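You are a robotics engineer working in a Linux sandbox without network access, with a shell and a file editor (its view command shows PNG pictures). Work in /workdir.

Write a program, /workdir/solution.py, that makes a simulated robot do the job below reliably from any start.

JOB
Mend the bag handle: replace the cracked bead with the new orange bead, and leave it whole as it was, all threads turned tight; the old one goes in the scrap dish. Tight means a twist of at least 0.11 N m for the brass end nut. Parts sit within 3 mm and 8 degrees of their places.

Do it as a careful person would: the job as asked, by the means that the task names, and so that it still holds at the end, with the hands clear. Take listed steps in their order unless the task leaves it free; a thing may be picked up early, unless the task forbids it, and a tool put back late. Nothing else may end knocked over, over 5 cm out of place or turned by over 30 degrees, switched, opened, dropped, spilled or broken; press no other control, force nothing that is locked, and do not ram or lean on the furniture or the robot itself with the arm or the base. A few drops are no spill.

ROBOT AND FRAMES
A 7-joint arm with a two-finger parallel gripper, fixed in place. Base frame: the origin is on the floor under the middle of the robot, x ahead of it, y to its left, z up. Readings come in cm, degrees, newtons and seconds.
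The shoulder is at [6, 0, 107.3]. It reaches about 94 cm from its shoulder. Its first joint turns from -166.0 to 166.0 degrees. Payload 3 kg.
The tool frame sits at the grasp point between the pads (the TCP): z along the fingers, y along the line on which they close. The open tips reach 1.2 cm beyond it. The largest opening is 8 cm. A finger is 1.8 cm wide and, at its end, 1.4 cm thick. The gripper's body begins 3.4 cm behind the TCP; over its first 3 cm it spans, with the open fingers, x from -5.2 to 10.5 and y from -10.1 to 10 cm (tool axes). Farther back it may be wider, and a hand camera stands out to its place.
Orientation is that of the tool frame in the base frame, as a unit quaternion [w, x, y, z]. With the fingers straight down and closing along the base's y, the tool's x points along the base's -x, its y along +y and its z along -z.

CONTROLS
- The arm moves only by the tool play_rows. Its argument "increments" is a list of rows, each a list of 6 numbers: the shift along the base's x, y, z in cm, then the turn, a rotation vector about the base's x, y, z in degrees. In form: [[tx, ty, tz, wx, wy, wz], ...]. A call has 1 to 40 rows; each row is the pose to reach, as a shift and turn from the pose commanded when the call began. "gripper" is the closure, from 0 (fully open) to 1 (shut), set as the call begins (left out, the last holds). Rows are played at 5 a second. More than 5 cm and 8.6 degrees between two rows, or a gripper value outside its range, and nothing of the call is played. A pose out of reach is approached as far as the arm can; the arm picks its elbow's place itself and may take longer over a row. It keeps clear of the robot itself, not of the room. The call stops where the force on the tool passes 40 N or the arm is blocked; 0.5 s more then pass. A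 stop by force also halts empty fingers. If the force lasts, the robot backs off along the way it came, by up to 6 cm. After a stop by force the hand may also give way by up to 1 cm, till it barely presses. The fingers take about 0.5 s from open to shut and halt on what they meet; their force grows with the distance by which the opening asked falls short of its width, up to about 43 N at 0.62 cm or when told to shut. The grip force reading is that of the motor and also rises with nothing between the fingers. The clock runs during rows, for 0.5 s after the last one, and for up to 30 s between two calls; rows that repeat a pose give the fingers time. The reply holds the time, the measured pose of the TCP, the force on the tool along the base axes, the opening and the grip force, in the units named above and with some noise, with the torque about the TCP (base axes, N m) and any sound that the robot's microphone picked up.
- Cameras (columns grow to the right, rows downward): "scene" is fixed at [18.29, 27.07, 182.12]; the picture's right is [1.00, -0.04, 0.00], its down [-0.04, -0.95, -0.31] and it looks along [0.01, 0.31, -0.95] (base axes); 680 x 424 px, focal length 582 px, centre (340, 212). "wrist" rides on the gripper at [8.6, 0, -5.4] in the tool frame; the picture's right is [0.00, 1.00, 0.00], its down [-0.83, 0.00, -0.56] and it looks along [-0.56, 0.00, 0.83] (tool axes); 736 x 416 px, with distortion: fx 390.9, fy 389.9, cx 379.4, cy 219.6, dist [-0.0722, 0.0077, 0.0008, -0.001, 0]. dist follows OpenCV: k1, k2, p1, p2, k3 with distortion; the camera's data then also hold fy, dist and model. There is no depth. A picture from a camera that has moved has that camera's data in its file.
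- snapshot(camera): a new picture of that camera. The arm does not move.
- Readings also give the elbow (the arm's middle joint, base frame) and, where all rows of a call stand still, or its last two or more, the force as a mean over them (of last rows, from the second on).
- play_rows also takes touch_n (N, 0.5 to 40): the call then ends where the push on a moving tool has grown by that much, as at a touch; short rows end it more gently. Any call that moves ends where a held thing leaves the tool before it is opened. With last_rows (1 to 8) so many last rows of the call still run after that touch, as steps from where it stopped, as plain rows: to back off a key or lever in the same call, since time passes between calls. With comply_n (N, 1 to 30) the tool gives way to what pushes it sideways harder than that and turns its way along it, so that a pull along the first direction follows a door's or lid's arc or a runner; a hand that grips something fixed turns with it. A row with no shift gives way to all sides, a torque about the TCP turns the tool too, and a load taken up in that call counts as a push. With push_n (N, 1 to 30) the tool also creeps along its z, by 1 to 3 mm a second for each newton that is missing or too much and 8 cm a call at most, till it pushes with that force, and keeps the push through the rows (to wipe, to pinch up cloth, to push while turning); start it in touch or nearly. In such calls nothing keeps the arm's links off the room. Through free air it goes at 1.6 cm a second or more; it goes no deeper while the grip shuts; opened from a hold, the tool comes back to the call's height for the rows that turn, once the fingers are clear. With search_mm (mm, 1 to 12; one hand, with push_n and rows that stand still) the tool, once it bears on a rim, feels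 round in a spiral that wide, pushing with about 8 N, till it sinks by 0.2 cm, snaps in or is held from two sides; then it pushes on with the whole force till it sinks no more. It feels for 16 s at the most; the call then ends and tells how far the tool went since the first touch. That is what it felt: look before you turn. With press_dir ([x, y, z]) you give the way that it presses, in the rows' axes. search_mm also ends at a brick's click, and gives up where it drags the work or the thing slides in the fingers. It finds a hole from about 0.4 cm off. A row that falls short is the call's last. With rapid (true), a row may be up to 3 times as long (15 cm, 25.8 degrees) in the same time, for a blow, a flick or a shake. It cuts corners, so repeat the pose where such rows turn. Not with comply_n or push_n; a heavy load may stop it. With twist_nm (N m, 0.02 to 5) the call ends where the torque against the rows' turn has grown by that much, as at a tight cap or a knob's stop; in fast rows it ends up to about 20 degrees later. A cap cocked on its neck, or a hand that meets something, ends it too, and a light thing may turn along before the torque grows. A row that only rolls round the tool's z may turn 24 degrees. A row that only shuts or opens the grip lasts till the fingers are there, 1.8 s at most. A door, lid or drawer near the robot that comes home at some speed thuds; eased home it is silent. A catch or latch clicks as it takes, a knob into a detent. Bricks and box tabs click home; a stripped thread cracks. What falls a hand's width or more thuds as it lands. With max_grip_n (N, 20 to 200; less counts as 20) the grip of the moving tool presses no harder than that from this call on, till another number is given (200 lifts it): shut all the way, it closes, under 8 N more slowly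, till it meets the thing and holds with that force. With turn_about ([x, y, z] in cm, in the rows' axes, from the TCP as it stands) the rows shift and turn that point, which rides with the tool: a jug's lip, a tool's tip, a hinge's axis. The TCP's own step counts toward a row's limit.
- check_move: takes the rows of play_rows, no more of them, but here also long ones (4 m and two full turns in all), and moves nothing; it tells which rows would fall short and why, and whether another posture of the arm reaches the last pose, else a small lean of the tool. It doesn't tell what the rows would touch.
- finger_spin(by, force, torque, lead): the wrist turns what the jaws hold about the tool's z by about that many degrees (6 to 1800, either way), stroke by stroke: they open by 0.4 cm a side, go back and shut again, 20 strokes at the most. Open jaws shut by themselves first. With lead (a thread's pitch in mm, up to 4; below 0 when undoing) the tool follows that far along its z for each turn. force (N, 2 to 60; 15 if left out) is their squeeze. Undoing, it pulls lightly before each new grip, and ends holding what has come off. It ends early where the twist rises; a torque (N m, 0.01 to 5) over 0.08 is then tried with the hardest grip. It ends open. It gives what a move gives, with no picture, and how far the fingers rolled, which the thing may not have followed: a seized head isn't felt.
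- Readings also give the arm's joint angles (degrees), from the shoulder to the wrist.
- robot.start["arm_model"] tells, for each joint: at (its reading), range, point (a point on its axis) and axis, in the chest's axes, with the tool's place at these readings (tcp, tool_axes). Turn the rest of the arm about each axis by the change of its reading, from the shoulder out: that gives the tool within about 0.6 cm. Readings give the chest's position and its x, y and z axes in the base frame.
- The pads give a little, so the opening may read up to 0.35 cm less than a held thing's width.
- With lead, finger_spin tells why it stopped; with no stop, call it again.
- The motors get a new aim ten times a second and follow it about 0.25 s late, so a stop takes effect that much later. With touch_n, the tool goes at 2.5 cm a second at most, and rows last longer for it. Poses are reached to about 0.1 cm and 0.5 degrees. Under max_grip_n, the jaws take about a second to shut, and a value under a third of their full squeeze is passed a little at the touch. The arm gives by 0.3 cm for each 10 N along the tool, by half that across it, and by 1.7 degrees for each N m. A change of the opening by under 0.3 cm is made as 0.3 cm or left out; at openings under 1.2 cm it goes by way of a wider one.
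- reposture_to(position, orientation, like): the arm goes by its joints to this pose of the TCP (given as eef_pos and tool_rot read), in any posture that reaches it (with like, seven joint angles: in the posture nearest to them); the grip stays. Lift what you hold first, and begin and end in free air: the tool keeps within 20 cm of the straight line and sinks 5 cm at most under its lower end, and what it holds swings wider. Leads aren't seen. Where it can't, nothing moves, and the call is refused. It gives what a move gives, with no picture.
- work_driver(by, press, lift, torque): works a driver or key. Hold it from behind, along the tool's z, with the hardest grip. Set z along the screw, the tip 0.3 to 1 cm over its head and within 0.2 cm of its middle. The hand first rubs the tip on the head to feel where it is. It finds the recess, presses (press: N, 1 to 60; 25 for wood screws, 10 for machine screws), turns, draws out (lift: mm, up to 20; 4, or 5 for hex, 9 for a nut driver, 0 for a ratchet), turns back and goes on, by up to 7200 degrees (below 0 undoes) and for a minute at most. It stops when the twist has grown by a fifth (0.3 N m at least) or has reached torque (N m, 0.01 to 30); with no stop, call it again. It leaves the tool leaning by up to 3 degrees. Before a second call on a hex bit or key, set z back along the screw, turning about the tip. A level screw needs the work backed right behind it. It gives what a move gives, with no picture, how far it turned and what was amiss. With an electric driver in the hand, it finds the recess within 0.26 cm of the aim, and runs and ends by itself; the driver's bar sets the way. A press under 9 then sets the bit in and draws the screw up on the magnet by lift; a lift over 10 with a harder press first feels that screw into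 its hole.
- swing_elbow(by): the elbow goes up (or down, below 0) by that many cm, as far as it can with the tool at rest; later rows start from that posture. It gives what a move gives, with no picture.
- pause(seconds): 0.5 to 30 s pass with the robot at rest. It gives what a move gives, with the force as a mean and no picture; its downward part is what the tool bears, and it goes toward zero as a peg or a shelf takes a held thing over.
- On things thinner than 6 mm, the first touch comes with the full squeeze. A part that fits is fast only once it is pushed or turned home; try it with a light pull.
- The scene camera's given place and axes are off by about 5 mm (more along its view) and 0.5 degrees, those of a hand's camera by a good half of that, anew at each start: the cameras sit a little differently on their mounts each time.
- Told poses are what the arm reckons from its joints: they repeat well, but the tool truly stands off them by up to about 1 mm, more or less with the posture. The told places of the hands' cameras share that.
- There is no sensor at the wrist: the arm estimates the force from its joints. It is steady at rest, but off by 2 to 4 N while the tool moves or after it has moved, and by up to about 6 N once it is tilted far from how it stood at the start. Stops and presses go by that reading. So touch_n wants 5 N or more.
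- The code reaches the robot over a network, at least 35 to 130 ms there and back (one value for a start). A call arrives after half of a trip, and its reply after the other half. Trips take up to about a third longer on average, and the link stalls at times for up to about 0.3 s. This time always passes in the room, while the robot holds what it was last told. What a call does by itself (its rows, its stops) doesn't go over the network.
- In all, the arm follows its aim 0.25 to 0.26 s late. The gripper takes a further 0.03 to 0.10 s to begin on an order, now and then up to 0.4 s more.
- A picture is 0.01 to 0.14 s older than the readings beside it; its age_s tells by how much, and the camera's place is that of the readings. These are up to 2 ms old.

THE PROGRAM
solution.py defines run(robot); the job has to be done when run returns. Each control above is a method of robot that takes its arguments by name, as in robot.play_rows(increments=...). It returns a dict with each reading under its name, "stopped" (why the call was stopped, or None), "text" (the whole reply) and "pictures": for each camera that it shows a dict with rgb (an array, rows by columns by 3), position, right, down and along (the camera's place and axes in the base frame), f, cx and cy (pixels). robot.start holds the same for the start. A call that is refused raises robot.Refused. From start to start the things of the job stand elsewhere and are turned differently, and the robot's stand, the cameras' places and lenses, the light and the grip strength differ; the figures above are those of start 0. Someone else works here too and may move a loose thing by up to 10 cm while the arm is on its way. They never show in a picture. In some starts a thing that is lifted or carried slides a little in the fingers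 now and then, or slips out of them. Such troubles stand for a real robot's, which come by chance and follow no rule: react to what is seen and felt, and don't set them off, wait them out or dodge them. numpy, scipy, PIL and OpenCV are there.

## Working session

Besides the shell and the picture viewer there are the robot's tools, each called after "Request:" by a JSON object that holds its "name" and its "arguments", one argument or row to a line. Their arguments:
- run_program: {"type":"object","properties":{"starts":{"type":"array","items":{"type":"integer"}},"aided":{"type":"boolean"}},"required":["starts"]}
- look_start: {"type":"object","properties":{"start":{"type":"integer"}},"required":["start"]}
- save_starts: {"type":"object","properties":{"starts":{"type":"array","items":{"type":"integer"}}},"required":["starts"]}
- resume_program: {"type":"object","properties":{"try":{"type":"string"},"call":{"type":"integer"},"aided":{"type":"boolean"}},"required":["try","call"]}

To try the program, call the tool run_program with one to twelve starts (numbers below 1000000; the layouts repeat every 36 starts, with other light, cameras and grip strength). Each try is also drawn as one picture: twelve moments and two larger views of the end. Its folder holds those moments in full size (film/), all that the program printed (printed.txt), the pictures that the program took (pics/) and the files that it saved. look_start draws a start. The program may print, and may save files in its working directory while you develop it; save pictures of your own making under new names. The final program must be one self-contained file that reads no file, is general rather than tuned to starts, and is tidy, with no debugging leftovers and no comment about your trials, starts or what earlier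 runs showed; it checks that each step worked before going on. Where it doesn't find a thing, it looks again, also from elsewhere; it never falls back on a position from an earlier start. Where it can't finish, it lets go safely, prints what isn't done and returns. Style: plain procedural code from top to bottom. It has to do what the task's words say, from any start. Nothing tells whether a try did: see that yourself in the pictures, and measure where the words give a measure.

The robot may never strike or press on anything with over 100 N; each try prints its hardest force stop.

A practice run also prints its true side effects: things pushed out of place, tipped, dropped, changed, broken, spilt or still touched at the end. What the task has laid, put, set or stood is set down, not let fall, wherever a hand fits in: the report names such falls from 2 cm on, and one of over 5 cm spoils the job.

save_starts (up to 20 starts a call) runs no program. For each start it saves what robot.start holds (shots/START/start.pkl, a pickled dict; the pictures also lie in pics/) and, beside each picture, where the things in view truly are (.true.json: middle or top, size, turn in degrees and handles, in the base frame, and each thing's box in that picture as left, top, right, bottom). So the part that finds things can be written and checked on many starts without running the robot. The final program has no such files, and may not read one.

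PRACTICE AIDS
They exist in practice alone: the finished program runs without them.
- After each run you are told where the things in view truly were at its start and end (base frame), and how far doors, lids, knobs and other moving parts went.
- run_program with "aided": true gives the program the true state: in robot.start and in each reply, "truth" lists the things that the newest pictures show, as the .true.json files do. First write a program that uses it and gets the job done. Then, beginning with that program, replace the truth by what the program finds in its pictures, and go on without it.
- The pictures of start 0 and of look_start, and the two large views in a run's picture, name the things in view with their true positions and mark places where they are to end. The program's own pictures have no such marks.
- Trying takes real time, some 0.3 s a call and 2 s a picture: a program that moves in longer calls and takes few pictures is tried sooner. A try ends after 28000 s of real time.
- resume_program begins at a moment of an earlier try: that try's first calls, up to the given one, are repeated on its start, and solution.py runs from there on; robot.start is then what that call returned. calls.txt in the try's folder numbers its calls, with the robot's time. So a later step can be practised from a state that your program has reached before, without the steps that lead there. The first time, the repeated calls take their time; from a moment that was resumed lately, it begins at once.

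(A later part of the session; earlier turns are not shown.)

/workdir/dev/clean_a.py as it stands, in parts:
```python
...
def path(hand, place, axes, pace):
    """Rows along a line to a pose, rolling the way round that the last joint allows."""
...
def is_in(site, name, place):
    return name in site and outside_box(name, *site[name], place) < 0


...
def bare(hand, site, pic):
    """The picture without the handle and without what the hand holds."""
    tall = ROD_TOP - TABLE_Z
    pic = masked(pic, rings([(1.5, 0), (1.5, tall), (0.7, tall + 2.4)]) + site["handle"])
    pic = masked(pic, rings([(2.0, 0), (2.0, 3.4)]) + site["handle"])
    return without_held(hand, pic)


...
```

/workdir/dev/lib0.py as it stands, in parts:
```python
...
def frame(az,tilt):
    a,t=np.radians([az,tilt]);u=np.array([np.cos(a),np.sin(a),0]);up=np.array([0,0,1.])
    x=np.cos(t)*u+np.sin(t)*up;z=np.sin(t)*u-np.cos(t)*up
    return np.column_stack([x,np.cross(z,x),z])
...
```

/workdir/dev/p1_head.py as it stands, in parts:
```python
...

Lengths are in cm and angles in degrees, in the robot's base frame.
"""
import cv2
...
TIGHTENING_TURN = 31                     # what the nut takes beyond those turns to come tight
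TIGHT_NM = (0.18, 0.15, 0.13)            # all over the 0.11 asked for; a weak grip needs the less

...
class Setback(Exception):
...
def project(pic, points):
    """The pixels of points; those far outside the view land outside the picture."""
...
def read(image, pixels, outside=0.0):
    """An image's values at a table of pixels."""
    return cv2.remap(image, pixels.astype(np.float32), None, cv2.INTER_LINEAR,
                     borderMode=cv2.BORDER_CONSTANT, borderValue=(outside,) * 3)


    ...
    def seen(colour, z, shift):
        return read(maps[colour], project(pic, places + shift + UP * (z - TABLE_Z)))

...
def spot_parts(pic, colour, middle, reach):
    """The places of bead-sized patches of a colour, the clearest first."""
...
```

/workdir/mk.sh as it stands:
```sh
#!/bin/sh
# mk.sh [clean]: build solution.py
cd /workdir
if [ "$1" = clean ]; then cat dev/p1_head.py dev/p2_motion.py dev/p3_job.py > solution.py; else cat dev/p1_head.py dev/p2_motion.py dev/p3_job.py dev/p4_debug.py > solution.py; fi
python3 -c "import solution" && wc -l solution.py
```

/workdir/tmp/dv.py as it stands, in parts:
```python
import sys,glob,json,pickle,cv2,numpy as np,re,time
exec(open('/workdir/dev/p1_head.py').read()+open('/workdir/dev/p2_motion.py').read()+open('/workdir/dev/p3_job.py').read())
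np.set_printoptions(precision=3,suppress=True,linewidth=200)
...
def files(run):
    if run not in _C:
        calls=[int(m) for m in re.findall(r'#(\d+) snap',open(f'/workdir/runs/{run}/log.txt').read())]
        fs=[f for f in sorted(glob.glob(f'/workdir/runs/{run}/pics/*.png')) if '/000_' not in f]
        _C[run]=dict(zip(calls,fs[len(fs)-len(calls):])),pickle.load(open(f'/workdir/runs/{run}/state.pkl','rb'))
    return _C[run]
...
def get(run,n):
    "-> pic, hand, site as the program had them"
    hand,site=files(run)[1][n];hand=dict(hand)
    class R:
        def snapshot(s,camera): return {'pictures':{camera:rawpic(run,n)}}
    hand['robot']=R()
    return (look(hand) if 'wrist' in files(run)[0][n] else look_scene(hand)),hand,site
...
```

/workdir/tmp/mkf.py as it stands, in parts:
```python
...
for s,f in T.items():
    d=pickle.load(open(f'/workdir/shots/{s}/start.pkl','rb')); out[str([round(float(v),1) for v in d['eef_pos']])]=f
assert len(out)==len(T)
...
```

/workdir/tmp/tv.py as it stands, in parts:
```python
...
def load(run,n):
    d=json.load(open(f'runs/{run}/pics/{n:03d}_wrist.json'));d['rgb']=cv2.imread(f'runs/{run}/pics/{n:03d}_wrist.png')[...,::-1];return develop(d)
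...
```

Request:
{"name": "run_program", "arguments": {
  "starts": [108,109,110,111,112,113,114,115,116,117,118,119]
}}

```text
start 108: the program ran to its end; ended at 531 s after 201 calls; force stops 0; side effects: handle bead on the floor; picture: runs/033_start108/film.png
truly, at the start (base frame, cm): cream bead middle [40.5, 65.0, 78.3], turned 0.0 degrees; green bead middle [40.5, 65.0, 80.5], turned 0.0 degrees; orange bead middle [8.0, 58.5, 75.6], turned 0.0 degrees; green bead middle [40.5, 65.0, 84.9], turned 0.0 degrees; cream bead middle [40.5, 65.0, 87.1], turned 0.0 degrees; handle rod middle [40.5, 65.0, 81.7], turned 0.0 degrees; brass end nut middle [40.5, 65.0, 89.8], turned 0.0 degrees; cracked bead middle [40.5, 65.0, 82.7], turned 0.0 degrees; scrap dish top [7.5, 72.5, 74.5], turned 0.0 degrees; bead tray middle [12.5, 57.5, 74.5], turned 0.0 degrees
truly, at the end (base frame, cm): cream bead middle [40.5, 65.0, 78.3], turned 0.0 degrees; green bead middle [40.5, 65.0, 80.5], turned 0.0 degrees; orange bead middle [8.0, 58.5, 75.6], turned 0.0 degrees; green bead middle [64.2, -32.2, 1.2], turned 23.0 degrees; cream bead middle [12.5, 60.0, 75.6], turned 22.0 degrees; handle rod middle [40.5, 65.0, 81.7], turned 0.0 degrees; brass end nut middle [17.3, 60.0, 76.1], turned 161.0 degrees; cracked bead middle [40.5, 65.0, 82.7], turned 0.0 degrees; scrap dish top [7.5, 72.5, 74.5], turned 0.0 degrees
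Setback in taking the green bead off: the part slipped out of the fingers.
Setback in taking the green bead off: the green part was not found.
Setback in taking the green bead off: the green part was not found.
Setback in taking the green bead off: the green part was not found.
Setback in taking the green bead off: the green part was not found.
Setback in taking the green bead off: the green part was not found.
Setback in taking the green bead off: the green part was not found.
Setback in taking the green bead off: the green part was not found.
Setback in taking the green bead off: the green part was not found.
Setback in taking the green bead off: the green part was not found.
Not done: taking the green bead off, scrapping the cracked bead, threading the orange bead, threading the green bead, threading the cream bead, screwing the nut tight, checking the scrap dish.

start 109: the program ran to its end; ended at 678 s after 203 calls; force stops 0; side effects: none; picture: runs/033_start109/film.png
truly, at the start (base frame, cm): cream bead middle [35.5, 60.0, 78.3], turned 0.0 degrees; green bead middle [35.5, 60.0, 80.5], turned 0.0 degrees; orange bead middle [3.0, 53.5, 75.6], turned 0.0 degrees; green bead middle [35.5, 60.0, 84.9], turned 0.0 degrees; cream bead middle [35.5, 60.0, 87.1], turned 0.0 degrees; handle rod middle [35.5, 60.0, 81.7], turned 0.0 degrees; brass end nut middle [35.5, 60.0, 89.8], turned 0.0 degrees; cracked bead middle [35.5, 60.0, 82.7], turned 0.0 degrees; scrap dish top [15.5, 65.4, 74.5], turned -5.0 degrees; bead tray middle [7.5, 52.5, 74.5], turned 0.0 degrees; scrap dish middle [15.5, 65.4, 75.3], turned -5.0 degrees
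truly, at the end (base frame, cm): cream bead middle [35.5, 60.0, 78.3], turned 0.0 degrees; green bead middle [35.5, 60.0, 80.5], turned 0.0 degrees; orange bead middle [35.5, 60.0, 82.7], turned -30.0 degrees; green bead middle [35.5, 60.0, 84.9], turned -11.0 degrees; cream bead middle [35.5, 60.0, 87.1], turned -6.0 degrees; handle rod middle [35.5, 60.0, 81.7], turned 0.0 degrees; brass end nut middle [35.5, 60.0, 89.8], turned -175.0 degrees; cracked bead middle [15.2, 65.2, 75.6], turned 18.0 degrees; scrap dish top [15.5, 65.4, 74.5], turned -5.0 degrees; scrap dish middle [15.5, 65.4, 75.3], turned -5.0 degrees; bead tray middle [7.5, 52.5, 74.5], turned 0.0 degrees; bag handle leaflet middle [2.6, 91.5, 87.3], turned -15.0 degrees
The handle is mended, its nut is tight and the cracked bead is in the scrap dish.

start 110: the program ran to its end; ended at 684 s after 201 calls; force stops 0; side effects: none; picture: runs/033_start110/film.png
truly, at the start (base frame, cm): cream bead middle [35.5, 60.0, 78.3], turned 0.0 degrees; green bead middle [35.5, 60.0, 80.5], turned 0.0 degrees; orange bead middle [3.0, 53.5, 75.6], turned 0.0 degrees; green bead middle [35.5, 60.0, 84.9], turned 0.0 degrees; cream bead middle [35.5, 60.0, 87.1], turned 0.0 degrees; handle rod middle [35.5, 60.0, 81.7], turned 0.0 degrees; brass end nut middle [35.5, 60.0, 89.8], turned 0.0 degrees; cracked bead middle [35.5, 60.0, 82.7], turned 0.0 degrees; scrap dish top [26.7, 49.9, 74.5], turned -135.0 degrees; bead tray middle [7.5, 52.5, 74.5], turned 0.0 degrees; scrap dish middle [26.7, 49.9, 75.3], turned -135.0 degrees
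truly, at the end (base frame, cm): cream bead middle [35.5, 60.0, 78.3], turned 0.0 degrees; green bead middle [35.5, 60.0, 80.5], turned 0.0 degrees; orange bead middle [35.5, 60.0, 82.7], turned -30.0 degrees; green bead middle [35.5, 60.0, 84.9], turned -8.0 degrees; cream bead middle [35.5, 60.0, 87.1], turned -10.0 degrees; handle rod middle [35.5, 60.0, 81.7], turned 0.0 degrees; brass end nut middle [35.5, 60.0, 89.8], turned 0.0 degrees; cracked bead middle [26.8, 50.0, 75.6], turned -57.0 degrees; scrap dish top [26.7, 49.9, 74.5], turned -135.0 degrees; scrap dish middle [26.7, 49.9, 75.3], turned -135.0 degrees; bead tray middle [7.5, 52.5, 74.5], turned 0.0 degrees
The handle is mended, its nut is tight and the cracked bead is in the scrap dish.

start 111: the program ran to its end; ended at 734 s after 225 calls; force stops 0; side effects: none; picture: runs/033_start111/film.png
truly, at the start (base frame, cm): cream bead middle [40.5, 60.0, 78.3], turned 0.0 degrees; green bead middle [40.5, 60.0, 80.5], turned 0.0 degrees; orange bead middle [8.0, 53.5, 75.6], turned 0.0 degrees; green bead middle [40.5, 60.0, 84.9], turned 0.0 degrees; cream bead middle [40.5, 60.0, 87.1], turned 0.0 degrees; handle rod middle [40.5, 60.0, 81.7], turned 0.0 degrees; brass end nut middle [40.5, 60.0, 89.8], turned 0.0 degrees; cracked bead middle [40.5, 60.0, 82.7], turned 0.0 degrees; scrap dish top [7.5, 67.5, 74.5], turned 0.0 degrees
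truly, at the end (base frame, cm): cream bead middle [40.5, 60.0, 78.3], turned 0.0 degrees; green bead middle [40.5, 60.0, 80.5], turned 0.0 degrees; orange bead middle [40.5, 60.0, 82.7], turned -27.0 degrees; green bead middle [40.5, 60.0, 84.9], turned -12.0 degrees; cream bead middle [40.5, 60.0, 87.1], turned 105.0 degrees; handle rod middle [40.5, 60.0, 81.7], turned 0.0 degrees; brass end nut middle [40.5, 60.0, 89.8], turned 173.0 degrees; cracked bead middle [7.3, 67.3, 75.6], turned 31.0 degrees; scrap dish top [7.5, 67.5, 74.5], turned 0.0 degrees; scrap dish middle [7.5, 67.5, 75.3], turned 0.0 degrees; bead tray middle [12.5, 52.6, 74.5], turned 0.0 degrees; bag handle leaflet middle [-1.7, 94.0, 87.3], turned -1.0 degrees
Setback in screwing the nut tight: the part slipped out of the fingers.
Setback in screwing the nut tight: the nut part is no longer where it was.
The handle is mended, its nut is tight and the cracked bead is in the scrap dish.

start 112: the program ran to its end; ended at 671 s after 200 calls; force stops 0; side effects: none; picture: runs/033_start112/film.png
truly, at the start (base frame, cm): cream bead middle [60.5, 17.3, 78.3], turned -45.0 degrees; green bead middle [60.5, 17.3, 80.5], turned -45.0 degrees; orange bead middle [32.9, 35.7, 75.6], turned -45.0 degrees; green bead middle [60.5, 17.3, 84.9], turned -45.0 degrees; cream bead middle [60.5, 17.3, 87.1], turned -45.0 degrees; handle rod middle [60.5, 17.3, 81.7], turned -45.0 degrees; brass end nut middle [60.5, 17.3, 89.8], turned -45.0 degrees; cracked bead middle [60.5, 17.3, 82.7], turned -45.0 degrees; scrap dish top [42.4, 46.0, 74.5], turned -45.0 degrees
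truly, at the end (base frame, cm): cream bead middle [60.5, 17.3, 78.3], turned -45.0 degrees; green bead middle [60.5, 17.3, 80.5], turned -45.0 degrees; orange bead middle [60.4, 17.3, 82.7], turned -81.0 degrees; green bead middle [60.4, 17.3, 84.9], turned -56.0 degrees; cream bead middle [60.4, 17.3, 87.1], turned -63.0 degrees; handle rod middle [60.5, 17.3, 81.7], turned -45.0 degrees; brass end nut middle [60.5, 17.3, 89.8], turned 135.0 degrees; cracked bead middle [42.2, 46.1, 75.6], turned 2.0 degrees; scrap dish top [42.5, 46.0, 74.5], turned -45.0 degrees; scrap dish middle [42.5, 46.0, 75.3], turned -45.0 degrees; bead tray middle [35.4, 31.8, 74.5], turned -45.0 degrees; bag handle leaflet middle [53.1, 65.6, 87.3], turned -56.0 degrees
The handle is mended, its nut is tight and the cracked bead is in the scrap dish.

start 113: the program ran to its end; ended at 702 s after 202 calls; force stops 0; side effects: none; picture: runs/033_start113/film.png
truly, at the start (base frame, cm): cream bead middle [45.5, 55.0, 78.3], turned 0.0 degrees; green bead middle [45.5, 55.0, 80.5], turned 0.0 degrees; orange bead middle [13.0, 48.5, 75.6], turned 0.0 degrees; green bead middle [45.5, 55.0, 84.9], turned 0.0 degrees; cream bead middle [45.5, 55.0, 87.1], turned 0.0 degrees; handle rod middle [45.5, 55.0, 81.7], turned 0.0 degrees; brass end nut middle [45.5, 55.0, 89.8], turned 0.0 degrees; cracked bead middle [45.5, 55.0, 82.7], turned 0.0 degrees; scrap dish top [33.9, 56.0, 74.5], turned -81.0 degrees
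truly, at the end (base frame, cm): cream bead middle [45.5, 55.0, 78.3], turned 0.0 degrees; green bead middle [45.5, 55.0, 80.5], turned 0.0 degrees; orange bead middle [45.5, 55.0, 82.7], turned -21.0 degrees; green bead middle [45.5, 55.0, 84.9], turned -3.0 degrees; cream bead middle [45.5, 55.0, 87.1], turned 1.0 degrees; handle rod middle [45.5, 55.0, 81.7], turned 0.0 degrees; brass end nut middle [45.5, 55.0, 89.8], turned -176.0 degrees; cracked bead middle [34.0, 55.9, 75.6], turned -3.0 degrees; scrap dish top [33.9, 56.0, 74.5], turned -81.0 degrees; scrap dish middle [33.9, 56.0, 75.3], turned -81.0 degrees; bead tray middle [17.5, 47.5, 74.5], turned 0.0 degrees; bag handle leaflet middle [15.3, 89.7, 87.3], turned 10.0 degrees; repair slip middle [54.5, 78.0, 74.0], turned 7.0 degrees
The handle is mended, its nut is tight and the cracked bead is in the scrap dish.

start 114: the program ran to its end; ended at 680 s after 202 calls; force stops 0; side effects: none; picture: runs/033_start114/film.png
truly, at the start (base frame, cm): cream bead middle [35.5, 65.0, 78.3], turned 0.0 degrees; green bead middle [35.5, 65.0, 80.5], turned 0.0 degrees; orange bead middle [3.0, 58.5, 75.6], turned 0.0 degrees; green bead middle [35.5, 65.0, 84.9], turned 0.0 degrees; cream bead middle [35.5, 65.0, 87.1], turned 0.0 degrees; handle rod middle [35.5, 65.0, 81.7], turned 0.0 degrees; brass end nut middle [35.5, 65.0, 89.8], turned 0.0 degrees; cracked bead middle [35.5, 65.0, 82.7], turned 0.0 degrees; scrap dish top [2.5, 72.5, 74.5], turned 0.0 degrees
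truly, at the end (base frame, cm): cream bead middle [35.5, 65.0, 78.3], turned -1.0 degrees; green bead middle [35.5, 65.0, 80.5], turned -1.0 degrees; orange bead middle [35.5, 65.0, 82.7], turned -28.0 degrees; green bead middle [35.5, 65.0, 84.9], turned -8.0 degrees; cream bead middle [35.5, 65.0, 87.1], turned 5.0 degrees; handle rod middle [35.5, 65.0, 81.7], turned 0.0 degrees; brass end nut middle [35.5, 65.0, 89.8], turned -175.0 degrees; cracked bead middle [2.3, 72.6, 75.6], turned -25.0 degrees; scrap dish top [2.5, 72.5, 74.5], turned 0.0 degrees; scrap dish middle [2.5, 72.5, 75.3], turned 0.0 degrees; bead tray middle [7.5, 57.5, 74.5], turned 0.0 degrees; bag handle leaflet middle [-4.4, 94.5, 87.3], turned 6.0 degrees
The handle is mended, its nut is tight and the cracked bead is in the scrap dish.

start 115: the program ran to its end; ended at 685 s after 211 calls; force stops 0; side effects: none; picture: runs/033_start115/film.png
truly, at the start (base frame, cm): cream bead middle [35.5, 65.0, 78.3], turned 0.0 degrees; green bead middle [35.5, 65.0, 80.5], turned 0.0 degrees; orange bead middle [3.0, 58.5, 75.6], turned 0.0 degrees; green bead middle [35.5, 65.0, 84.9], turned 0.0 degrees; cream bead middle [35.5, 65.0, 87.1], turned 0.0 degrees; handle rod middle [35.5, 65.0, 81.7], turned 0.0 degrees; brass end nut middle [35.5, 65.0, 89.8], turned 0.0 degrees; cracked bead middle [35.5, 65.0, 82.7], turned 0.0 degrees; scrap dish top [2.5, 72.5, 74.5], turned 0.0 degrees; bead tray middle [7.5, 57.5, 74.5], turned 0.0 degrees
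truly, at the end (base frame, cm): cream bead middle [35.5, 65.0, 78.3], turned 0.0 degrees; green bead middle [35.5, 65.0, 80.5], turned 0.0 degrees; orange bead middle [35.5, 65.0, 82.7], turned -27.0 degrees; green bead middle [35.5, 65.0, 84.9], turned 37.0 degrees; cream bead middle [35.5, 65.0, 87.1], turned -7.0 degrees; handle rod middle [35.5, 65.0, 81.7], turned 0.0 degrees; brass end nut middle [35.5, 65.0, 89.8], turned -174.0 degrees; cracked bead middle [2.3, 72.5, 75.6], turned -8.0 degrees; scrap dish top [2.5, 72.5, 74.5], turned 0.0 degrees; scrap dish middle [2.5, 72.5, 75.3], turned 0.0 degrees; bead tray middle [7.5, 57.5, 74.5], turned 0.0 degrees; bag handle leaflet middle [-9.3, 91.6, 87.3], turned 7.0 degrees
Setback in threading the green bead: the green part is no longer where it was.
The handle is mended, its nut is tight and the cracked bead is in the scrap dish.

start 116: the program ran to its end; ended at 702 s after 211 calls; force stops 0; side effects: none; picture: runs/033_start116/film.png
truly, at the start (base frame, cm): cream bead middle [45.5, 65.0, 78.3], turned 0.0 degrees; green bead middle [45.5, 65.0, 80.5], turned 0.0 degrees; orange bead middle [13.0, 58.5, 75.6], turned 0.0 degrees; green bead middle [45.5, 65.0, 84.9], turned 0.0 degrees; cream bead middle [45.5, 65.0, 87.1], turned 0.0 degrees; brass end nut middle [45.5, 65.0, 89.8], turned 0.0 degrees; cracked bead middle [45.5, 65.0, 82.7], turned 0.0 degrees; scrap dish top [12.5, 72.5, 74.5], turned 0.0 degrees
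truly, at the end (base frame, cm): cream bead middle [45.5, 65.0, 78.3], turned 0.0 degrees; green bead middle [45.5, 65.0, 80.5], turned 0.0 degrees; orange bead middle [45.5, 65.0, 82.7], turned -23.0 degrees; green bead middle [45.5, 65.0, 84.9], turned -59.0 degrees; cream bead middle [45.5, 65.0, 87.1], turned 74.0 degrees; handle rod middle [45.5, 65.0, 81.7], turned 0.0 degrees; brass end nut middle [45.5, 65.0, 89.8], turned 177.0 degrees; cracked bead middle [12.4, 72.4, 75.6], turned 25.0 degrees; scrap dish top [12.5, 72.5, 74.5], turned 0.0 degrees; scrap dish middle [12.5, 72.5, 75.3], turned 0.0 degrees; bead tray middle [17.5, 57.5, 74.5], turned 0.0 degrees; bag handle leaflet middle [0.0, 95.7, 87.3], turned 9.0 degrees
The handle is mended, its nut is tight and the cracked bead is in the scrap dish.

start 117: the program ran to its end; ended at 705 s after 225 calls; force stops 0; side effects: none; picture: runs/033_start117/film.png
truly, at the start (base frame, cm): cream bead middle [45.5, 65.0, 78.3], turned 0.0 degrees; green bead middle [45.5, 65.0, 80.5], turned 0.0 degrees; orange bead middle [13.0, 58.5, 75.6], turned 0.0 degrees; green bead middle [45.5, 65.0, 84.9], turned 0.0 degrees; cream bead middle [45.5, 65.0, 87.1], turned 0.0 degrees; handle rod middle [45.5, 65.0, 81.7], turned 0.0 degrees; brass end nut middle [45.5, 65.0, 89.8], turned 0.0 degrees; cracked bead middle [45.5, 65.0, 82.7], turned 0.0 degrees; scrap dish top [12.5, 72.5, 74.5], turned 0.0 degrees
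truly, at the end (base frame, cm): cream bead middle [45.5, 65.0, 78.3], turned 0.0 degrees; green bead middle [45.5, 65.0, 80.5], turned 0.0 degrees; orange bead middle [45.5, 65.0, 82.7], turned -19.0 degrees; green bead middle [45.5, 65.0, 84.9], turned -36.0 degrees; cream bead middle [45.5, 65.0, 87.1], turned -1.0 degrees; handle rod middle [45.5, 65.0, 81.7], turned 0.0 degrees; brass end nut middle [45.5, 65.0, 89.8], turned 178.0 degrees; cracked bead middle [12.2, 72.5, 75.6], turned 29.0 degrees; scrap dish top [12.4, 72.5, 74.5], turned 0.0 degrees; scrap dish middle [12.4, 72.5, 75.3], turned 0.0 degrees; bead tray middle [17.5, 57.5, 74.5], turned 0.0 degrees; bag handle leaflet middle [11.6, 95.0, 87.3], turned 20.0 degrees
The handle is mended, its nut is tight and the cracked bead is in the scrap dish.

start 118: the program ran to its end; ended at 676 s after 202 calls; force stops 0; side effects: none; picture: runs/033_start118/film.png
truly, at the start (base frame, cm): cream bead middle [35.5, 65.0, 78.3], turned 0.0 degrees; green bead middle [35.5, 65.0, 80.5], turned 0.0 degrees; orange bead middle [3.0, 58.5, 75.6], turned 0.0 degrees; green bead middle [35.5, 65.0, 84.9], turned 0.0 degrees; cream bead middle [35.5, 65.0, 87.1], turned 0.0 degrees; handle rod middle [35.5, 65.0, 81.7], turned 0.0 degrees; brass end nut middle [35.5, 65.0, 89.8], turned 0.0 degrees; cracked bead middle [35.5, 65.0, 82.7], turned 0.0 degrees; scrap dish top [2.5, 72.5, 74.5], turned 0.0 degrees; bead tray middle [7.5, 57.5, 74.5], turned 0.0 degrees
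truly, at the end (base frame, cm): cream bead middle [35.5, 65.0, 78.3], turned 0.0 degrees; green bead middle [35.5, 65.0, 80.5], turned 0.0 degrees; orange bead middle [35.5, 65.0, 82.7], turned -28.0 degrees; green bead middle [35.5, 65.0, 84.9], turned -2.0 degrees; cream bead middle [35.5, 65.0, 87.1], turned -2.0 degrees; handle rod middle [35.5, 65.0, 81.7], turned 0.0 degrees; brass end nut middle [35.5, 65.0, 89.8], turned -175.0 degrees; cracked bead middle [2.2, 72.4, 75.6], turned 27.0 degrees; scrap dish top [2.5, 72.5, 74.5], turned 0.0 degrees; scrap dish middle [2.5, 72.5, 75.3], turned 0.0 degrees; bead tray middle [7.5, 57.5, 74.5], turned 0.0 degrees; bag handle leaflet middle [2.7, 101.7, 87.3], turned 4.0 degrees
The handle is mended, its nut is tight and the cracked bead is in the scrap dish.

start 119: the program ran to its end; ended at 680 s after 203 calls; force stops 0; side effects: none; picture: runs/033_start119/film.png
truly, at the start (base frame, cm): cream bead middle [35.5, 65.0, 78.3], turned 0.0 degrees; green bead middle [35.5, 65.0, 80.5], turned 0.0 degrees; orange bead middle [3.0, 58.5, 75.6], turned 0.0 degrees; green bead middle [35.5, 65.0, 84.9], turned 0.0 degrees; cream bead middle [35.5, 65.0, 87.1], turned 0.0 degrees; handle rod middle [35.5, 65.0, 81.7], turned 0.0 degrees; brass end nut middle [35.5, 65.0, 89.8], turned 0.0 degrees; cracked bead middle [35.5, 65.0, 82.7], turned 0.0 degrees; scrap dish top [24.4, 61.5, 74.5], turned -70.0 degrees; bead tray middle [7.5, 57.5, 74.5], turned 0.0 degrees; scrap dish middle [24.4, 61.5, 75.3], turned -70.0 degrees
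truly, at the end (base frame, cm): cream bead middle [35.5, 65.0, 78.3], turned -1.0 degrees; green bead middle [35.5, 65.0, 80.5], turned -1.0 degrees; orange bead middle [35.5, 65.0, 82.7], turned -29.0 degrees; green bead middle [35.5, 65.0, 84.9], turned -7.0 degrees; cream bead middle [35.5, 65.0, 87.1], turned -5.0 degrees; handle rod middle [35.5, 65.0, 81.7], turned 0.0 degrees; brass end nut middle [35.5, 65.0, 89.8], turned -178.0 degrees; cracked bead middle [24.4, 61.6, 75.6], turned 6.0 degrees; scrap dish top [24.4, 61.5, 74.5], turned -70.0 degrees; scrap dish middle [24.4, 61.5, 75.3], turned -70.0 degrees; bead tray middle [7.5, 57.5, 74.5], turned 0.0 degrees; bag handle leaflet middle [6.4, 97.9, 87.3], turned 7.0 degrees
The handle is mended, its nut is tight and the cracked bead is in the scrap dish.
```

```bash
cd /workdir; sed -n 66,84p runs/033_start108/calls.txt | cut -c1-260; ls runs/033_start108/film runs/033_start108/pics | head -60 | tr '\n' ' '
```

```text
66 287.7 s play_rows
67 287.8 s snapshot
68 289.1 s play_rows
69 290.5 s play_rows
70 292.1 s play_rows
71 293.5 s play_rows
72 295.2 s play_rows
73 299.0 s play_rows
74 301.0 s play_rows
75 303.0 s play_rows
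76 303.1 s snapshot
77 304.5 s play_rows
78 306.8 s play_rows
79 306.9 s snapshot
80 309.9 s play_rows
81 310.0 s snapshot
82 313.5 s play_rows
83 313.6 s snapshot
84 318.9 s play_rows
runs/033_start108/film: 00_0s.png 01_7s.png 02_37s.png 03_50s.png 04_192s.png 05_234s.png 06_278s.png 07_310s.png 08_370s.png 09_412s.png 10_483s.png 11_531s.png  runs/033_start108/pics: 000_scene.json 000_scene.png 000_wrist.json 000_wrist.png 001_scene.json 001_scene.png 003_wrist.json 003_wrist.png 006_wrist.json 006_wrist.png 010_wrist.json 010_wrist.png 012_wrist.json 012_wrist.png 015_wrist.json 015_wrist.png 017_wrist.json 017_wrist.png 021_wrist.json 021_wrist.png 023_wrist.json 023_wrist.png 026_wrist.json 026_wrist.png 028_wrist.json 028_wrist.png 032_wrist.json 032_wrist.png 050_wrist.json 050_wrist.png 062_wrist.json 062_wrist.png 071_wrist.json 071_wrist.png 081_wrist.json 081_wrist.png 091_wrist.json 091_wrist.png 094_wrist.json 094_wrist.png 097_wrist.json 097_wrist.png 099_wrist.json 099_wrist.png 101_wrist.json 
```

View /workdir/runs/033_start108/film.png

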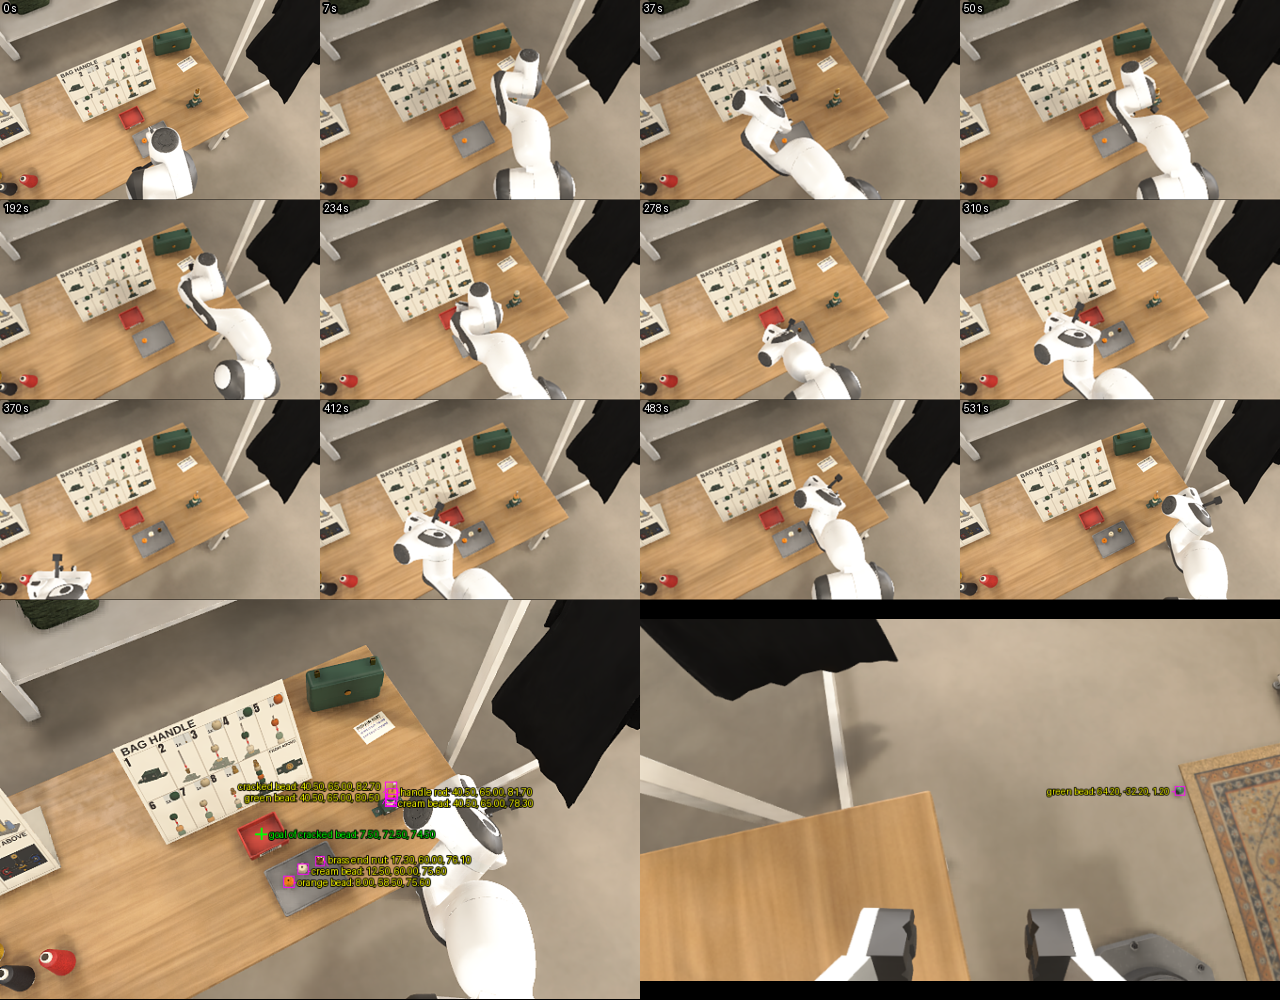

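```bash
cd /workdir; ./mk.sh; for f in runs/0{23,24,25,27,28,29,30,31}*/log.txt; do python3 - $f <<'E'
import sys,re
L=open(sys.argv[1]).read().split('\n')
for i,l in enumerate(L):
    if 'left the tool' in l and 'FAULT' not in L[i-1] and not any('FAULT' in x for x in L[max(0,i-6):i]):
        prev=[x for x in L[:i] if re.search(r'#\d+ (play|finger)',x)][-1]
        fn=[x.strip() for x in L[:i] if x.strip().startswith('>')][-1]
        step=[x for x in L[:i] if x.startswith('>')][-1]
        g=lambda x:re.search(r't\d+ \[[^]]*\]',x).group(0)
        print(sys.argv[1][5:-8],step,'|',fn[:22],'|',g(prev),'->',g(l),re.search(r'gap \S+',l).group(0),l.split('STOP')[1][:22])
E
done
```

```text
1378 solution.py
023_start10 > add_nut   | > roomiest [[[12.65 54 | t430 [12.58 54.88 75.93] -> t432 [12.61 54.87 82.56] gap 0.0  stopped in row 4: the
027_start33 > add_nut   | > find_part nut | t506 [22.94 55.44 76.08] -> t508 [22.93 55.43 84.97] gap 0.0  stopped in row 5: the
028_start15 > remove_nut   | > find_box tray | t223 [45.41 60.01 92.63] -> t226 [37.32 55.6  93.45] gap 0.0  stopped in row 6: the
028_start20 > add_nut   | > find_part nut | t498 [17.57 49.76 75.98] -> t499 [17.58 49.83 83.54] gap 0.0  stopped in row 5: the
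030_start38 > add_nut   | > find_part nut | t546 [12.52 55.16 76.03] -> t547 [12.48 55.13 87.78] gap 1.3  stopped in row 7: the
030_start38 > add_nut   | > nut_on_rod | t589 [35.55 60.06 92.13] -> t590 [34.8  58.37 93.57] gap 1.3  stopped in row 3: theTraceback (most recent call last):
  File "<stdin>", line 9, in <module>
  File "<stdin>", line 8, in <lambda>
AttributeError: 'NoneType' object has no attribute 'group'
Traceback (most recent call last):
  File "<stdin>", line 9, in <module>
  File "<stdin>", line 8, in <lambda>
AttributeError: 'NoneType' object has no attribute 'group'
Traceback (most recent call last):
  File "<stdin>", line 9, in <module>
  File "<stdin>", line 8, in <lambda>
AttributeError: 'NoneType' object has no attribute 'group'
```

Request:
{"name": "run_program", "arguments": {
  "starts": [108],
  "aided": true
}}

```text
start 108: the program ran to its end; ended at 683 s after 202 calls; force stops 0; side effects: none; picture: runs/034_start108/film.png
truly, at the start (base frame, cm): cream bead middle [40.5, 65.0, 78.3], turned 0.0 degrees; green bead middle [40.5, 65.0, 80.5], turned 0.0 degrees; orange bead middle [8.0, 58.5, 75.6], turned 0.0 degrees; green bead middle [40.5, 65.0, 84.9], turned 0.0 degrees; cream bead middle [40.5, 65.0, 87.1], turned 0.0 degrees; handle rod middle [40.5, 65.0, 81.7], turned 0.0 degrees; brass end nut middle [40.5, 65.0, 89.8], turned 0.0 degrees; cracked bead middle [40.5, 65.0, 82.7], turned 0.0 degrees; scrap dish top [7.5, 72.5, 74.5], turned 0.0 degrees; bead tray middle [12.5, 57.5, 74.5], turned 0.0 degrees
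truly, at the end (base frame, cm): cream bead middle [40.5, 65.0, 78.3], turned 0.0 degrees; green bead middle [40.5, 65.0, 80.5], turned 0.0 degrees; orange bead middle [40.5, 65.0, 82.7], turned -26.0 degrees; green bead middle [40.5, 65.0, 84.9], turned -11.0 degrees; cream bead middle [40.5, 65.0, 87.1], turned -20.0 degrees; handle rod middle [40.5, 65.0, 81.7], turned 0.0 degrees; brass end nut middle [40.5, 65.0, 89.8], turned 172.0 degrees; cracked bead middle [7.5, 72.6, 75.6], turned 14.0 degrees; scrap dish top [7.5, 72.6, 74.5], turned 0.0 degrees; scrap dish middle [7.5, 72.6, 75.3], turned 0.0 degrees; bag handle leaflet middle [5.6, 91.5, 87.3], turned 0.0 degrees; bead tray middle [12.5, 57.5, 74.5], turned 0.0 degrees
The handle is mended, its nut is tight and the cracked bead is in the scrap dish.
```

```bash
cd /workdir; paste <(sed -n 52,60p runs/033_start108/calls.txt) <(sed -n 52,60p runs/034_start108/calls.txt); echo; paste <(sed -n 66,80p runs/033_start108/calls.txt) <(sed -n 66,80p runs/034_start108/calls.txt); grep -A16 "> pull_off green" runs/034_start108/log.txt | grep "#" | cut -c1-150; ls runs/033_start108/pics/*.png | sed -n 15,20p; python3 - <<'E'
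import cv2,numpy as np,glob
fs=sorted(glob.glob('/workdir/runs/033_start108/pics/*_wrist.png'))
sel=[f for f in fs if f[-13:-10] in('081','091','094','097')]
ims=[cv2.resize(cv2.imread(f),(552,312)) for f in sel]
cv2.imwrite('/workdir/tmp/c.png',np.vstack([np.hstack(ims[:2]),np.hstack(ims[2:])]))
E
```

```text
52 257.2 s play_rows	52 252.0 s play_rows
53 258.6 s play_rows	53 253.3 s play_rows
54 260.0 s play_rows	54 254.7 s play_rows
55 261.6 s play_rows	55 256.3 s play_rows
56 264.3 s play_rows	56 259.1 s play_rows
57 267.7 s play_rows	57 262.4 s play_rows
58 267.8 s snapshot	58 262.5 s snapshot
59 269.8 s check_move	59 264.4 s check_move
60 271.4 s play_rows	60 265.9 s play_rows

66 287.7 s play_rows	66 282.3 s play_rows
67 287.8 s snapshot	67 282.4 s snapshot
68 289.1 s play_rows	68 283.8 s play_rows
69 290.5 s play_rows	69 285.1 s play_rows
70 292.1 s play_rows	70 286.7 s play_rows
71 293.5 s play_rows	71 288.1 s play_rows
72 295.2 s play_rows	72 289.7 s play_rows
73 299.0 s play_rows	73 293.4 s play_rows
74 301.0 s play_rows	74 296.8 s play_rows
75 303.0 s play_rows	75 296.9 s snapshot
76 303.1 s snapshot	76 298.9 s check_move
77 304.5 s play_rows	77 300.3 s play_rows
78 306.8 s play_rows	78 306.5 s play_rows
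79 306.9 s snapshot	79 308.6 s play_rows
80 309.9 s play_rows	80 309.8 s play_rows
    #68 play_r 2 {'gripper': 0.5} t284 [37.12 64.44 92.56] F [-1.2 -0.6  2.4] gap 3.95 0N q [ 80  33 -13 102 -60  35 -74]  
    #69 play_r 4  t285 [40.23 64.99 92.63] F [-0.5  0.3  1.2] gap 3.95 0N q [ 77  35 -13  98 -59  34 -77]  
    #70 play_r 5  t287 [40.22 65.02 87.02] F [-0.8 -0.8  1.9] gap 3.95 0N q [ 77  41 -13  96 -62  32 -72]  
    #71 play_r 4  t288 [40.19 65.04 85.56] F [-0.7  0.4  3.5] gap 3.95 0N q [ 77  43 -14  95 -63  31 -70]  
    #72 play_r 3 {'gripper': 0.7737499999999999, 'max_grip_n': 25} t290 [40.21 65.01 85.55] F [-2.2 -2.5  2.9] gap 2.42 24N q [ 78  43 -14  96 -63  31
    #73 play_r 16 {'touch_n': 11} t293 [40.19 65.09 92.59] F [ 1.5 -0.3 -0.1] gap 2.42 25N q [ 76  35 -12  98 -60  35 -77]  
      #74 play_r 14  t297 [ 5.7  53.05 94.62] F [0.8 0.3 1.7] gap 2.38 24N q [ 97   5   1 137 -73  41 -56]  
      #75 snap wrist orang[8.0,58.5,75.6]/0/0.0 green[6.0,53.2,94.0]/0/22.0 cream[12.6,60.0,75.6]/0/21.0 brass[17.2,60.0,76.1]/0/161.0 crack[40.5,65.0
runs/033_start108/pics/050_wrist.png
runs/033_start108/pics/062_wrist.png
runs/033_start108/pics/071_wrist.png
runs/033_start108/pics/081_wrist.png
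runs/033_start108/pics/091_wrist.png
runs/033_start108/pics/094_wrist.png
```

View /workdir/tmp/c.png

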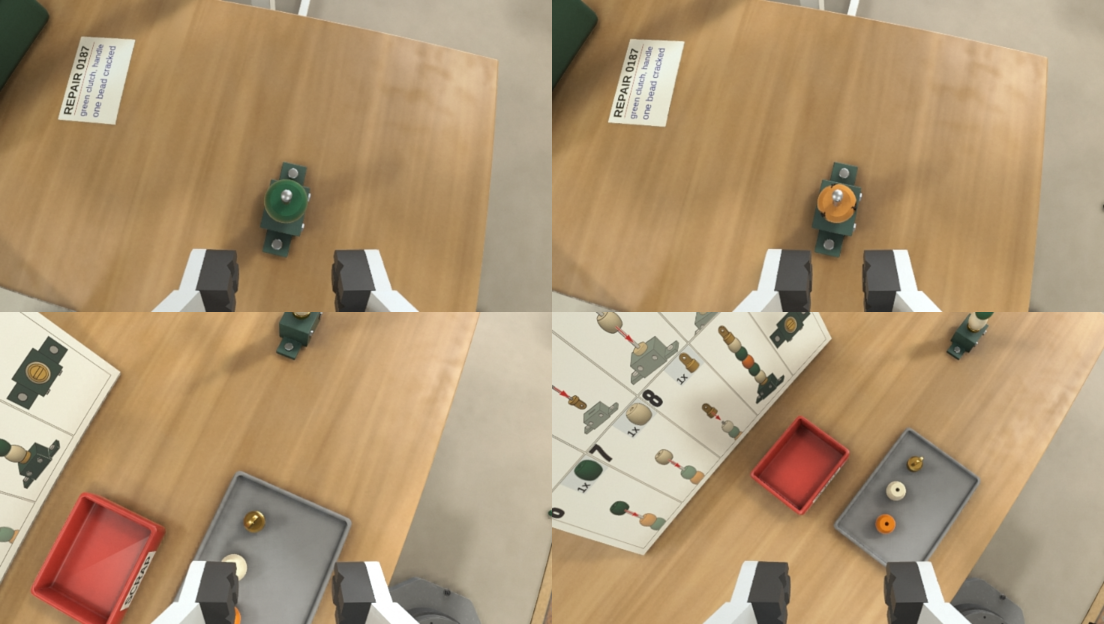

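```bash
cd /workdir; python3 - <<'E'
import pickle,numpy as np,json,glob
C=[];Z={}
for s in range(108):
    d=pickle.load(open(f'shots/{s}/start.pkl','rb')); C.append(d['chest position'])
    for f in glob.glob(f'shots/{s}/pics/*.true.json'):
        t=json.load(open(f)); t=t if isinstance(t,list) else t.get('things',t)
        for x in t:
            p=x.get('centre',x.get('top'))
            if p: Z.setdefault(x['name'],set()).add(p[2])
print(np.min(C,0),np.max(C,0)); print(Z)
def edit(p,pairs):
    s=open(p).read()
    for a,b in pairs:
        assert s.count(a)==1,a
        s=s.replace(a,b)
    open(p,'w').write(s)
edit('/workdir/dev/p1_head.py',[
('''Lengths are in cm and angles in degrees, in the robot's base frame.
''','''The nut and the two beads over the cracked one are parked in the tray, the cracked
bead is laid in the scrap dish, and the handle is built up again with the new bead.
Things are found by their colours and measured by fitting their outlines to pictures.

Lengths are in cm and angles in degrees, in the robot's base frame. Two dicts go
through the job: `hand` holds the robot, its last readings and the part that it
grips; `site` holds where things were last seen.
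'''),
("# all over the 0.11 asked for; a weak grip needs the less","# tried in turn till the grip holds; all over the 0.11 asked"),
])
E
./mk.sh clean; awk 'length>100{print FILENAME": "FNR": "length}' solution.py; sed -n '/^def is_in/,/^def obstacles/p' solution.py; sed -n '/^# -* the steps/,$p' solution.py | head -75
```

```text
[-3.0000e-02 -3.0000e-02  1.0727e+02] [3.0000e-02 3.0000e-02 1.0732e+02]
{'cream bead': {78.3, 87.1}, 'green bead': {80.5, 84.9}, 'orange bead': {75.6}, 'brass end nut': {89.8}, 'cracked bead': {82.7}, 'scrap dish': {74.5, 75.3}, 'handle rod': {81.7}, 'bead tray': {74.5}, 'bag handle leaflet': {87.3}}
1287 solution.py
solution.py: 35: 101
def is_in(site, name, place):
    return name in site and outside_box(name, *site[name], place) < 0


def ground(site, place):
    """The height of what a loose part at this place rests on."""
    return FLOOR_Z if is_in(site, "tray", place) or is_in(site, "dish", place) else TABLE_Z


def bare(hand, site, pic):
    """The picture without the handle and without what the hand holds."""
    tall = ROD_TOP - TABLE_Z
    pic = masked(pic, rings([(1.5, 0), (1.5, tall), (0.7, tall + 2.4)]) + site["handle"])
    pic = masked(pic, rings([(2.0, 0), (2.0, 3.4)]) + site["handle"])
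    return without_held(hand, pic)


def tone_at(pic, points):
    return np.median(read(pic["tone"], project(pic, points)[None])[0], axis=0)


def is_plain(site, pic, places):
    """Whether a picture shows no more than the table, the tray or the dish at some places."""
    plain = read(likeness(pic, "wood") + pic["hidden"], project(pic, places), 1.0) > 0.2
    for name in BOXES:
        if name in site:
            plain |= outside_box(name, *site[name], places) < 1.5
    return plain


def is_green(pic, place):
    """Whether there is a green bead at a place; the jig's green is duller."""
    return tone_at(pic, rings([(0.6, 0.5)]) + place)[0] < -0.55


def shows_hole(pic, place):
    hole, face = (tone_at(pic, rings([(radius, BEAD_H / 2)]) + place)[2] for radius in (0.1, 0.6))
    return hole < face - 0.25


def resting_pose(site, pic, name, spot):
    """How a part near a spot stands or lies: (place, axis, share of its outline seen)."""
    part, floor = part_of(name), ground(site, spot)
    standing = measure_part(pic, part["shape"], at_height(spot, floor + part["height"] / 2), UP,
                            (1, 0.02, 0.1), (0.3, 0.6))
    if part is BEAD and shows_hole(pic, standing[0]):
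        return standing
    poses = [standing] if part is NUT else []
    for way in rings([(1, 0)], 12)[:12 if part is NUT else 6]:
        guess = at_height(spot - 0.8 * way * (part is NUT), floor + part["radius"])
        poses.append(measure_part(pic, part["lying"], guess, way, (1, 0.02, 8)))
    return max(poses, key=lambda pose: pose[2])


def see_part(site, pic, name, middle, reach):
    """Note where a picture shows a loose part, if it does, and give its axis.

    A part lies on plain ground, unlike its drawings in the leaflet.
    """
    taken = [place for other, place in site["loose"].items() if other != name] + site["tried"]
    around = rings([(2.4, 0), (3.2, 0)])[None]
    spots = [spot for spot in spot_parts(pic, name, middle, reach)
             if all(apart(spot, place) > 1.5 for place in taken)
             and is_plain(site, pic, at_height(spot, TABLE_Z) + around).mean() > 0.8]
    for spot in spots[:4]:
        place, axis, share = resting_pose(site, pic, name, spot)
        if (share > 0.3 and is_green(pic, place)) if name == "green" else share > 0.5:
            site["loose"][name] = place
            return axis
    return None


def see_again(pic, name, place, axis):
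    """Measure a loose part from close by: (place, axis)."""
    shape, tilt = ("shape", 0.1) if axis[2] > 0.7 else ("lying", 8)
    place, axis, share = measure_part(pic, part_of(name)[shape], place, axis, (1, 0.02, tilt),
                                      (0.3, 0.6))
    if share < 0.35 or not spot_parts(pic, name, place, 1.8):
        raise Setback(f"the {name} part is no longer where it was")
    return place, axis


def take_stock(site, pic, middle):
    """Note the places of the tray and the dish where a picture shows them, and name those."""
    seen = []
    for name in BOXES:
        place, angle, score = spot_box(pic, name, middle, 30)
        if score > 0.55:
            site[name] = (place, angle)
            seen.append(name)
    return seen


def search_places(site):
    """Places from over which the whole of the work area can be seen."""
    ahead = bearing(site["handle"])
    distance = np.clip(apart(site["handle"], SHOULDER) - 5, 60, 68)
    return [at_height(SHOULDER + distance * heading(ahead + off), TABLE_Z)
            for off in (25, 0, 50, -25)]


def overview(hand, place, z=CARRY_Z + 2):
    """Look down on a place, keeping a held nut upright."""
    if hand["held"] and angle_between(hand["held"]["axis"], upward(0)) < 15:
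        return look_at(hand, place, tool_axes(place, -100, upward(0)), z)
    return look_at(hand, place, tool_axes(place, work_swing(place), upward(LEAN)), z)


def find_box(hand, site, name):
    """Look down on the tray or the dish and note where it stands. Gives the picture."""
    for search in [None] * (name in site) + search_places(site):
        if search is not None:
            pic = overview(hand, search, SEARCH_Z)
            if name not in take_stock(site, bare(hand, site, pic), search):
                continue
        place = site[name][0]
        pic = overview(hand, place)
        if name in take_stock(site, bare(hand, site, pic), place):
            return pic
    raise Setback(f"the {name} was not found")


def find_part(hand, site, name):
    """Look for a loose part till it is seen from right above: (its axis, the picture)."""
    for search in [None] + search_places(site):
        if search is not None:
            pic = bare(hand, site, overview(hand, search, SEARCH_Z))
            take_stock(site, pic, search)
            if see_part(site, pic, name, search, 30) is None:
                continue
        for _ in range(2):
            place = at_height(site["loose"].get(name, hand["dropped"]), TABLE_Z)
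            pic = bare(hand, site, overview(hand, place))
            take_stock(site, pic, place)
            axis = see_part(site, pic, name, place, 2)
            if axis is None:
                axis = see_part(site, pic, name, place, 20)
            if axis is None:
                break
            if apart(site["loose"][name], place) < 4:
                return axis, pic
    site["tried"].clear()
    raise Setback(f"the {name} part was not found")


# ---------------------------------------------------------------- picking and placing

def tall_things(site, pic, middle):
    """Places beyond a spot that are not bare table, such as the leaflet's foot."""
    cells = grid(middle, 18, 0.6)
    strange = ~is_plain(site, pic, cells) & ((cells - middle) @ heading(bearing(middle)) > -3)
    strange &= np.linalg.norm(cells - site["handle"], axis=2) > 5
    strange = cv2.morphologyEx(strange.astype(np.uint8), cv2.MORPH_OPEN, np.ones((7, 7)))
    return cells[strange > cv2.erode(strange, np.ones((3, 3)))]


def obstacles(site, pic, middle, but=None):
# ---------------------------------------------------------------- the steps of the job
# Each step first sees how things are, so that it can be begun again after a setback.

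def find_new_bead(hand, site):
    find_box(hand, site, "tray")
    hand["dropped"] = site["tray"][0]
    find_part(hand, site, "orange")


def find_dish(hand, site):
    if "dish" not in site:
        find_box(hand, site, "dish")


def remove_nut(hand, site):
    if not hand["held"]:
        place = nut_on_rod(hand, site)
        if place is None:
            pick_up(hand, site, "nut")
        else:
            unscrew(hand, place)
    park(hand, site)


def take_bead(hand, site, name, level):
    """Get a bead into the hand, from the rod or from where it has fallen."""
    if not hand["held"]:
        place = None if name in site["loose"] else bead_on_rod(hand, site, level)
        if place is None:
            pick_up(hand, site, name)
        else:
            pull_off(hand, site, name, place)


def remove_bead(hand, site, name, level):
    take_bead(hand, site, name, level)
    park(hand, site)


def scrap_bead(hand, site, name, level):
    if name not in site["loose"] or not is_scrapped(hand, site):
        take_bead(hand, site, name, level)
        scrap(hand, site)


def add_bead(hand, site, name, level):
    park(hand, site)
    place = None if name in site["loose"] else bead_on_rod(hand, site, level)
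    if place is None:
        pick_up(hand, site, name)
    elif place[2] > STACK_Z[level] + 1:
        pull_off(hand, site, name, place)
    else:
        return
    check_grasp(hand)
    thread(hand, site, level)
    place = bead_on_rod(hand, site, level)
    if place is None or place[2] > STACK_Z[level] + 1:
        raise Setback(f"the {name} bead is not in its place")


def add_nut(hand, site):
    park(hand, site)
    place = None if "nut" in site["loose"] else nut_on_rod(hand, site)
    if place is None:
        pic, place = pick_up(hand, site, "nut")
        check_grasp(hand)
        start_nut(hand, site, measure_eye([pic], place))
    else:
        reach_for_nut(hand, place)
    tighten(hand)
    place = nut_on_rod(hand, site)
    if place is None:
        raise Setback("the nut is not on the rod")
    if place[2] > NUT_Z + 0.3:
```

```bash
cd /workdir; sed -i 's/# tried in turn till the grip holds; all over the 0.11 asked/# tried in turn till the grip holds; 0.11 is asked/' dev/p1_head.py; cat > tmp/sc.py <<'E'
import sys; sys.path.insert(0,'/workdir/tmp')
from dv import *
import os,collections
C=collections.Counter(); bad=[]
for d in sorted(glob.glob('/workdir/runs/0[23]*')):
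    run=os.path.basename(d)
    if run<'027' or not os.path.exists(d+'/log.txt') or run[:3]=='032': continue
    st=files(run)[1]; L=open(d+'/log.txt').read().split('\n')
    for i,l in enumerate(L):
        s=re.search(r'#(\d+) snap wrist',l)
        if not s or 'spot_box' not in L[i+1]: continue
        n=int(s.group(1)); hand,site=st[n]
        if 'dish' not in site or not st.get(-n): continue
        pic,hand,site=get(run,n); u=project(pic,site['dish'][0])
        if not (100<u[0]<636 and 60<u[1]<340): continue
        pic=bare(hand,site,pic)
        true=any(t['name'].startswith('crack') and t['centre'][2]<77 and is_in(site,'dish',np.array(t['centre'])) for t in st[-n] if 'centre' in t)
        got=any(is_in(site,"dish",spot) for spot in spot_parts(pic,"cracked",site["dish"][0],7))
        aimed=np.linalg.norm(u-pic['centre'])<60
        C[bool(aimed),true,got]+=1
        if true!=got: bad.append((run,n,true,aimed))
print(sorted(C.items())); print(bad[:12])
E
OMP_NUM_THREADS=1 python3 tmp/sc.py
```

```text
Traceback (most recent call last):
  File "/workdir/tmp/sc.py", line 11, in <module>
    if not s or 'spot_box' not in L[i+1]: continue
                                  ~^^^^^
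IndexError: list index out of range
```

```bash
cd /workdir; sed -i "s/if not s or 'spot_box' not in L\[i+1\]/if not s or i+1>=len(L) or 'spot_box' not in L[i+1]/" tmp/sc.py; OMP_NUM_THREADS=1 python3 tmp/sc.py
```

```text
[((False, False, False), 94), ((False, True, True), 92), ((True, False, False), 30), ((True, True, True), 65)]
[]
```

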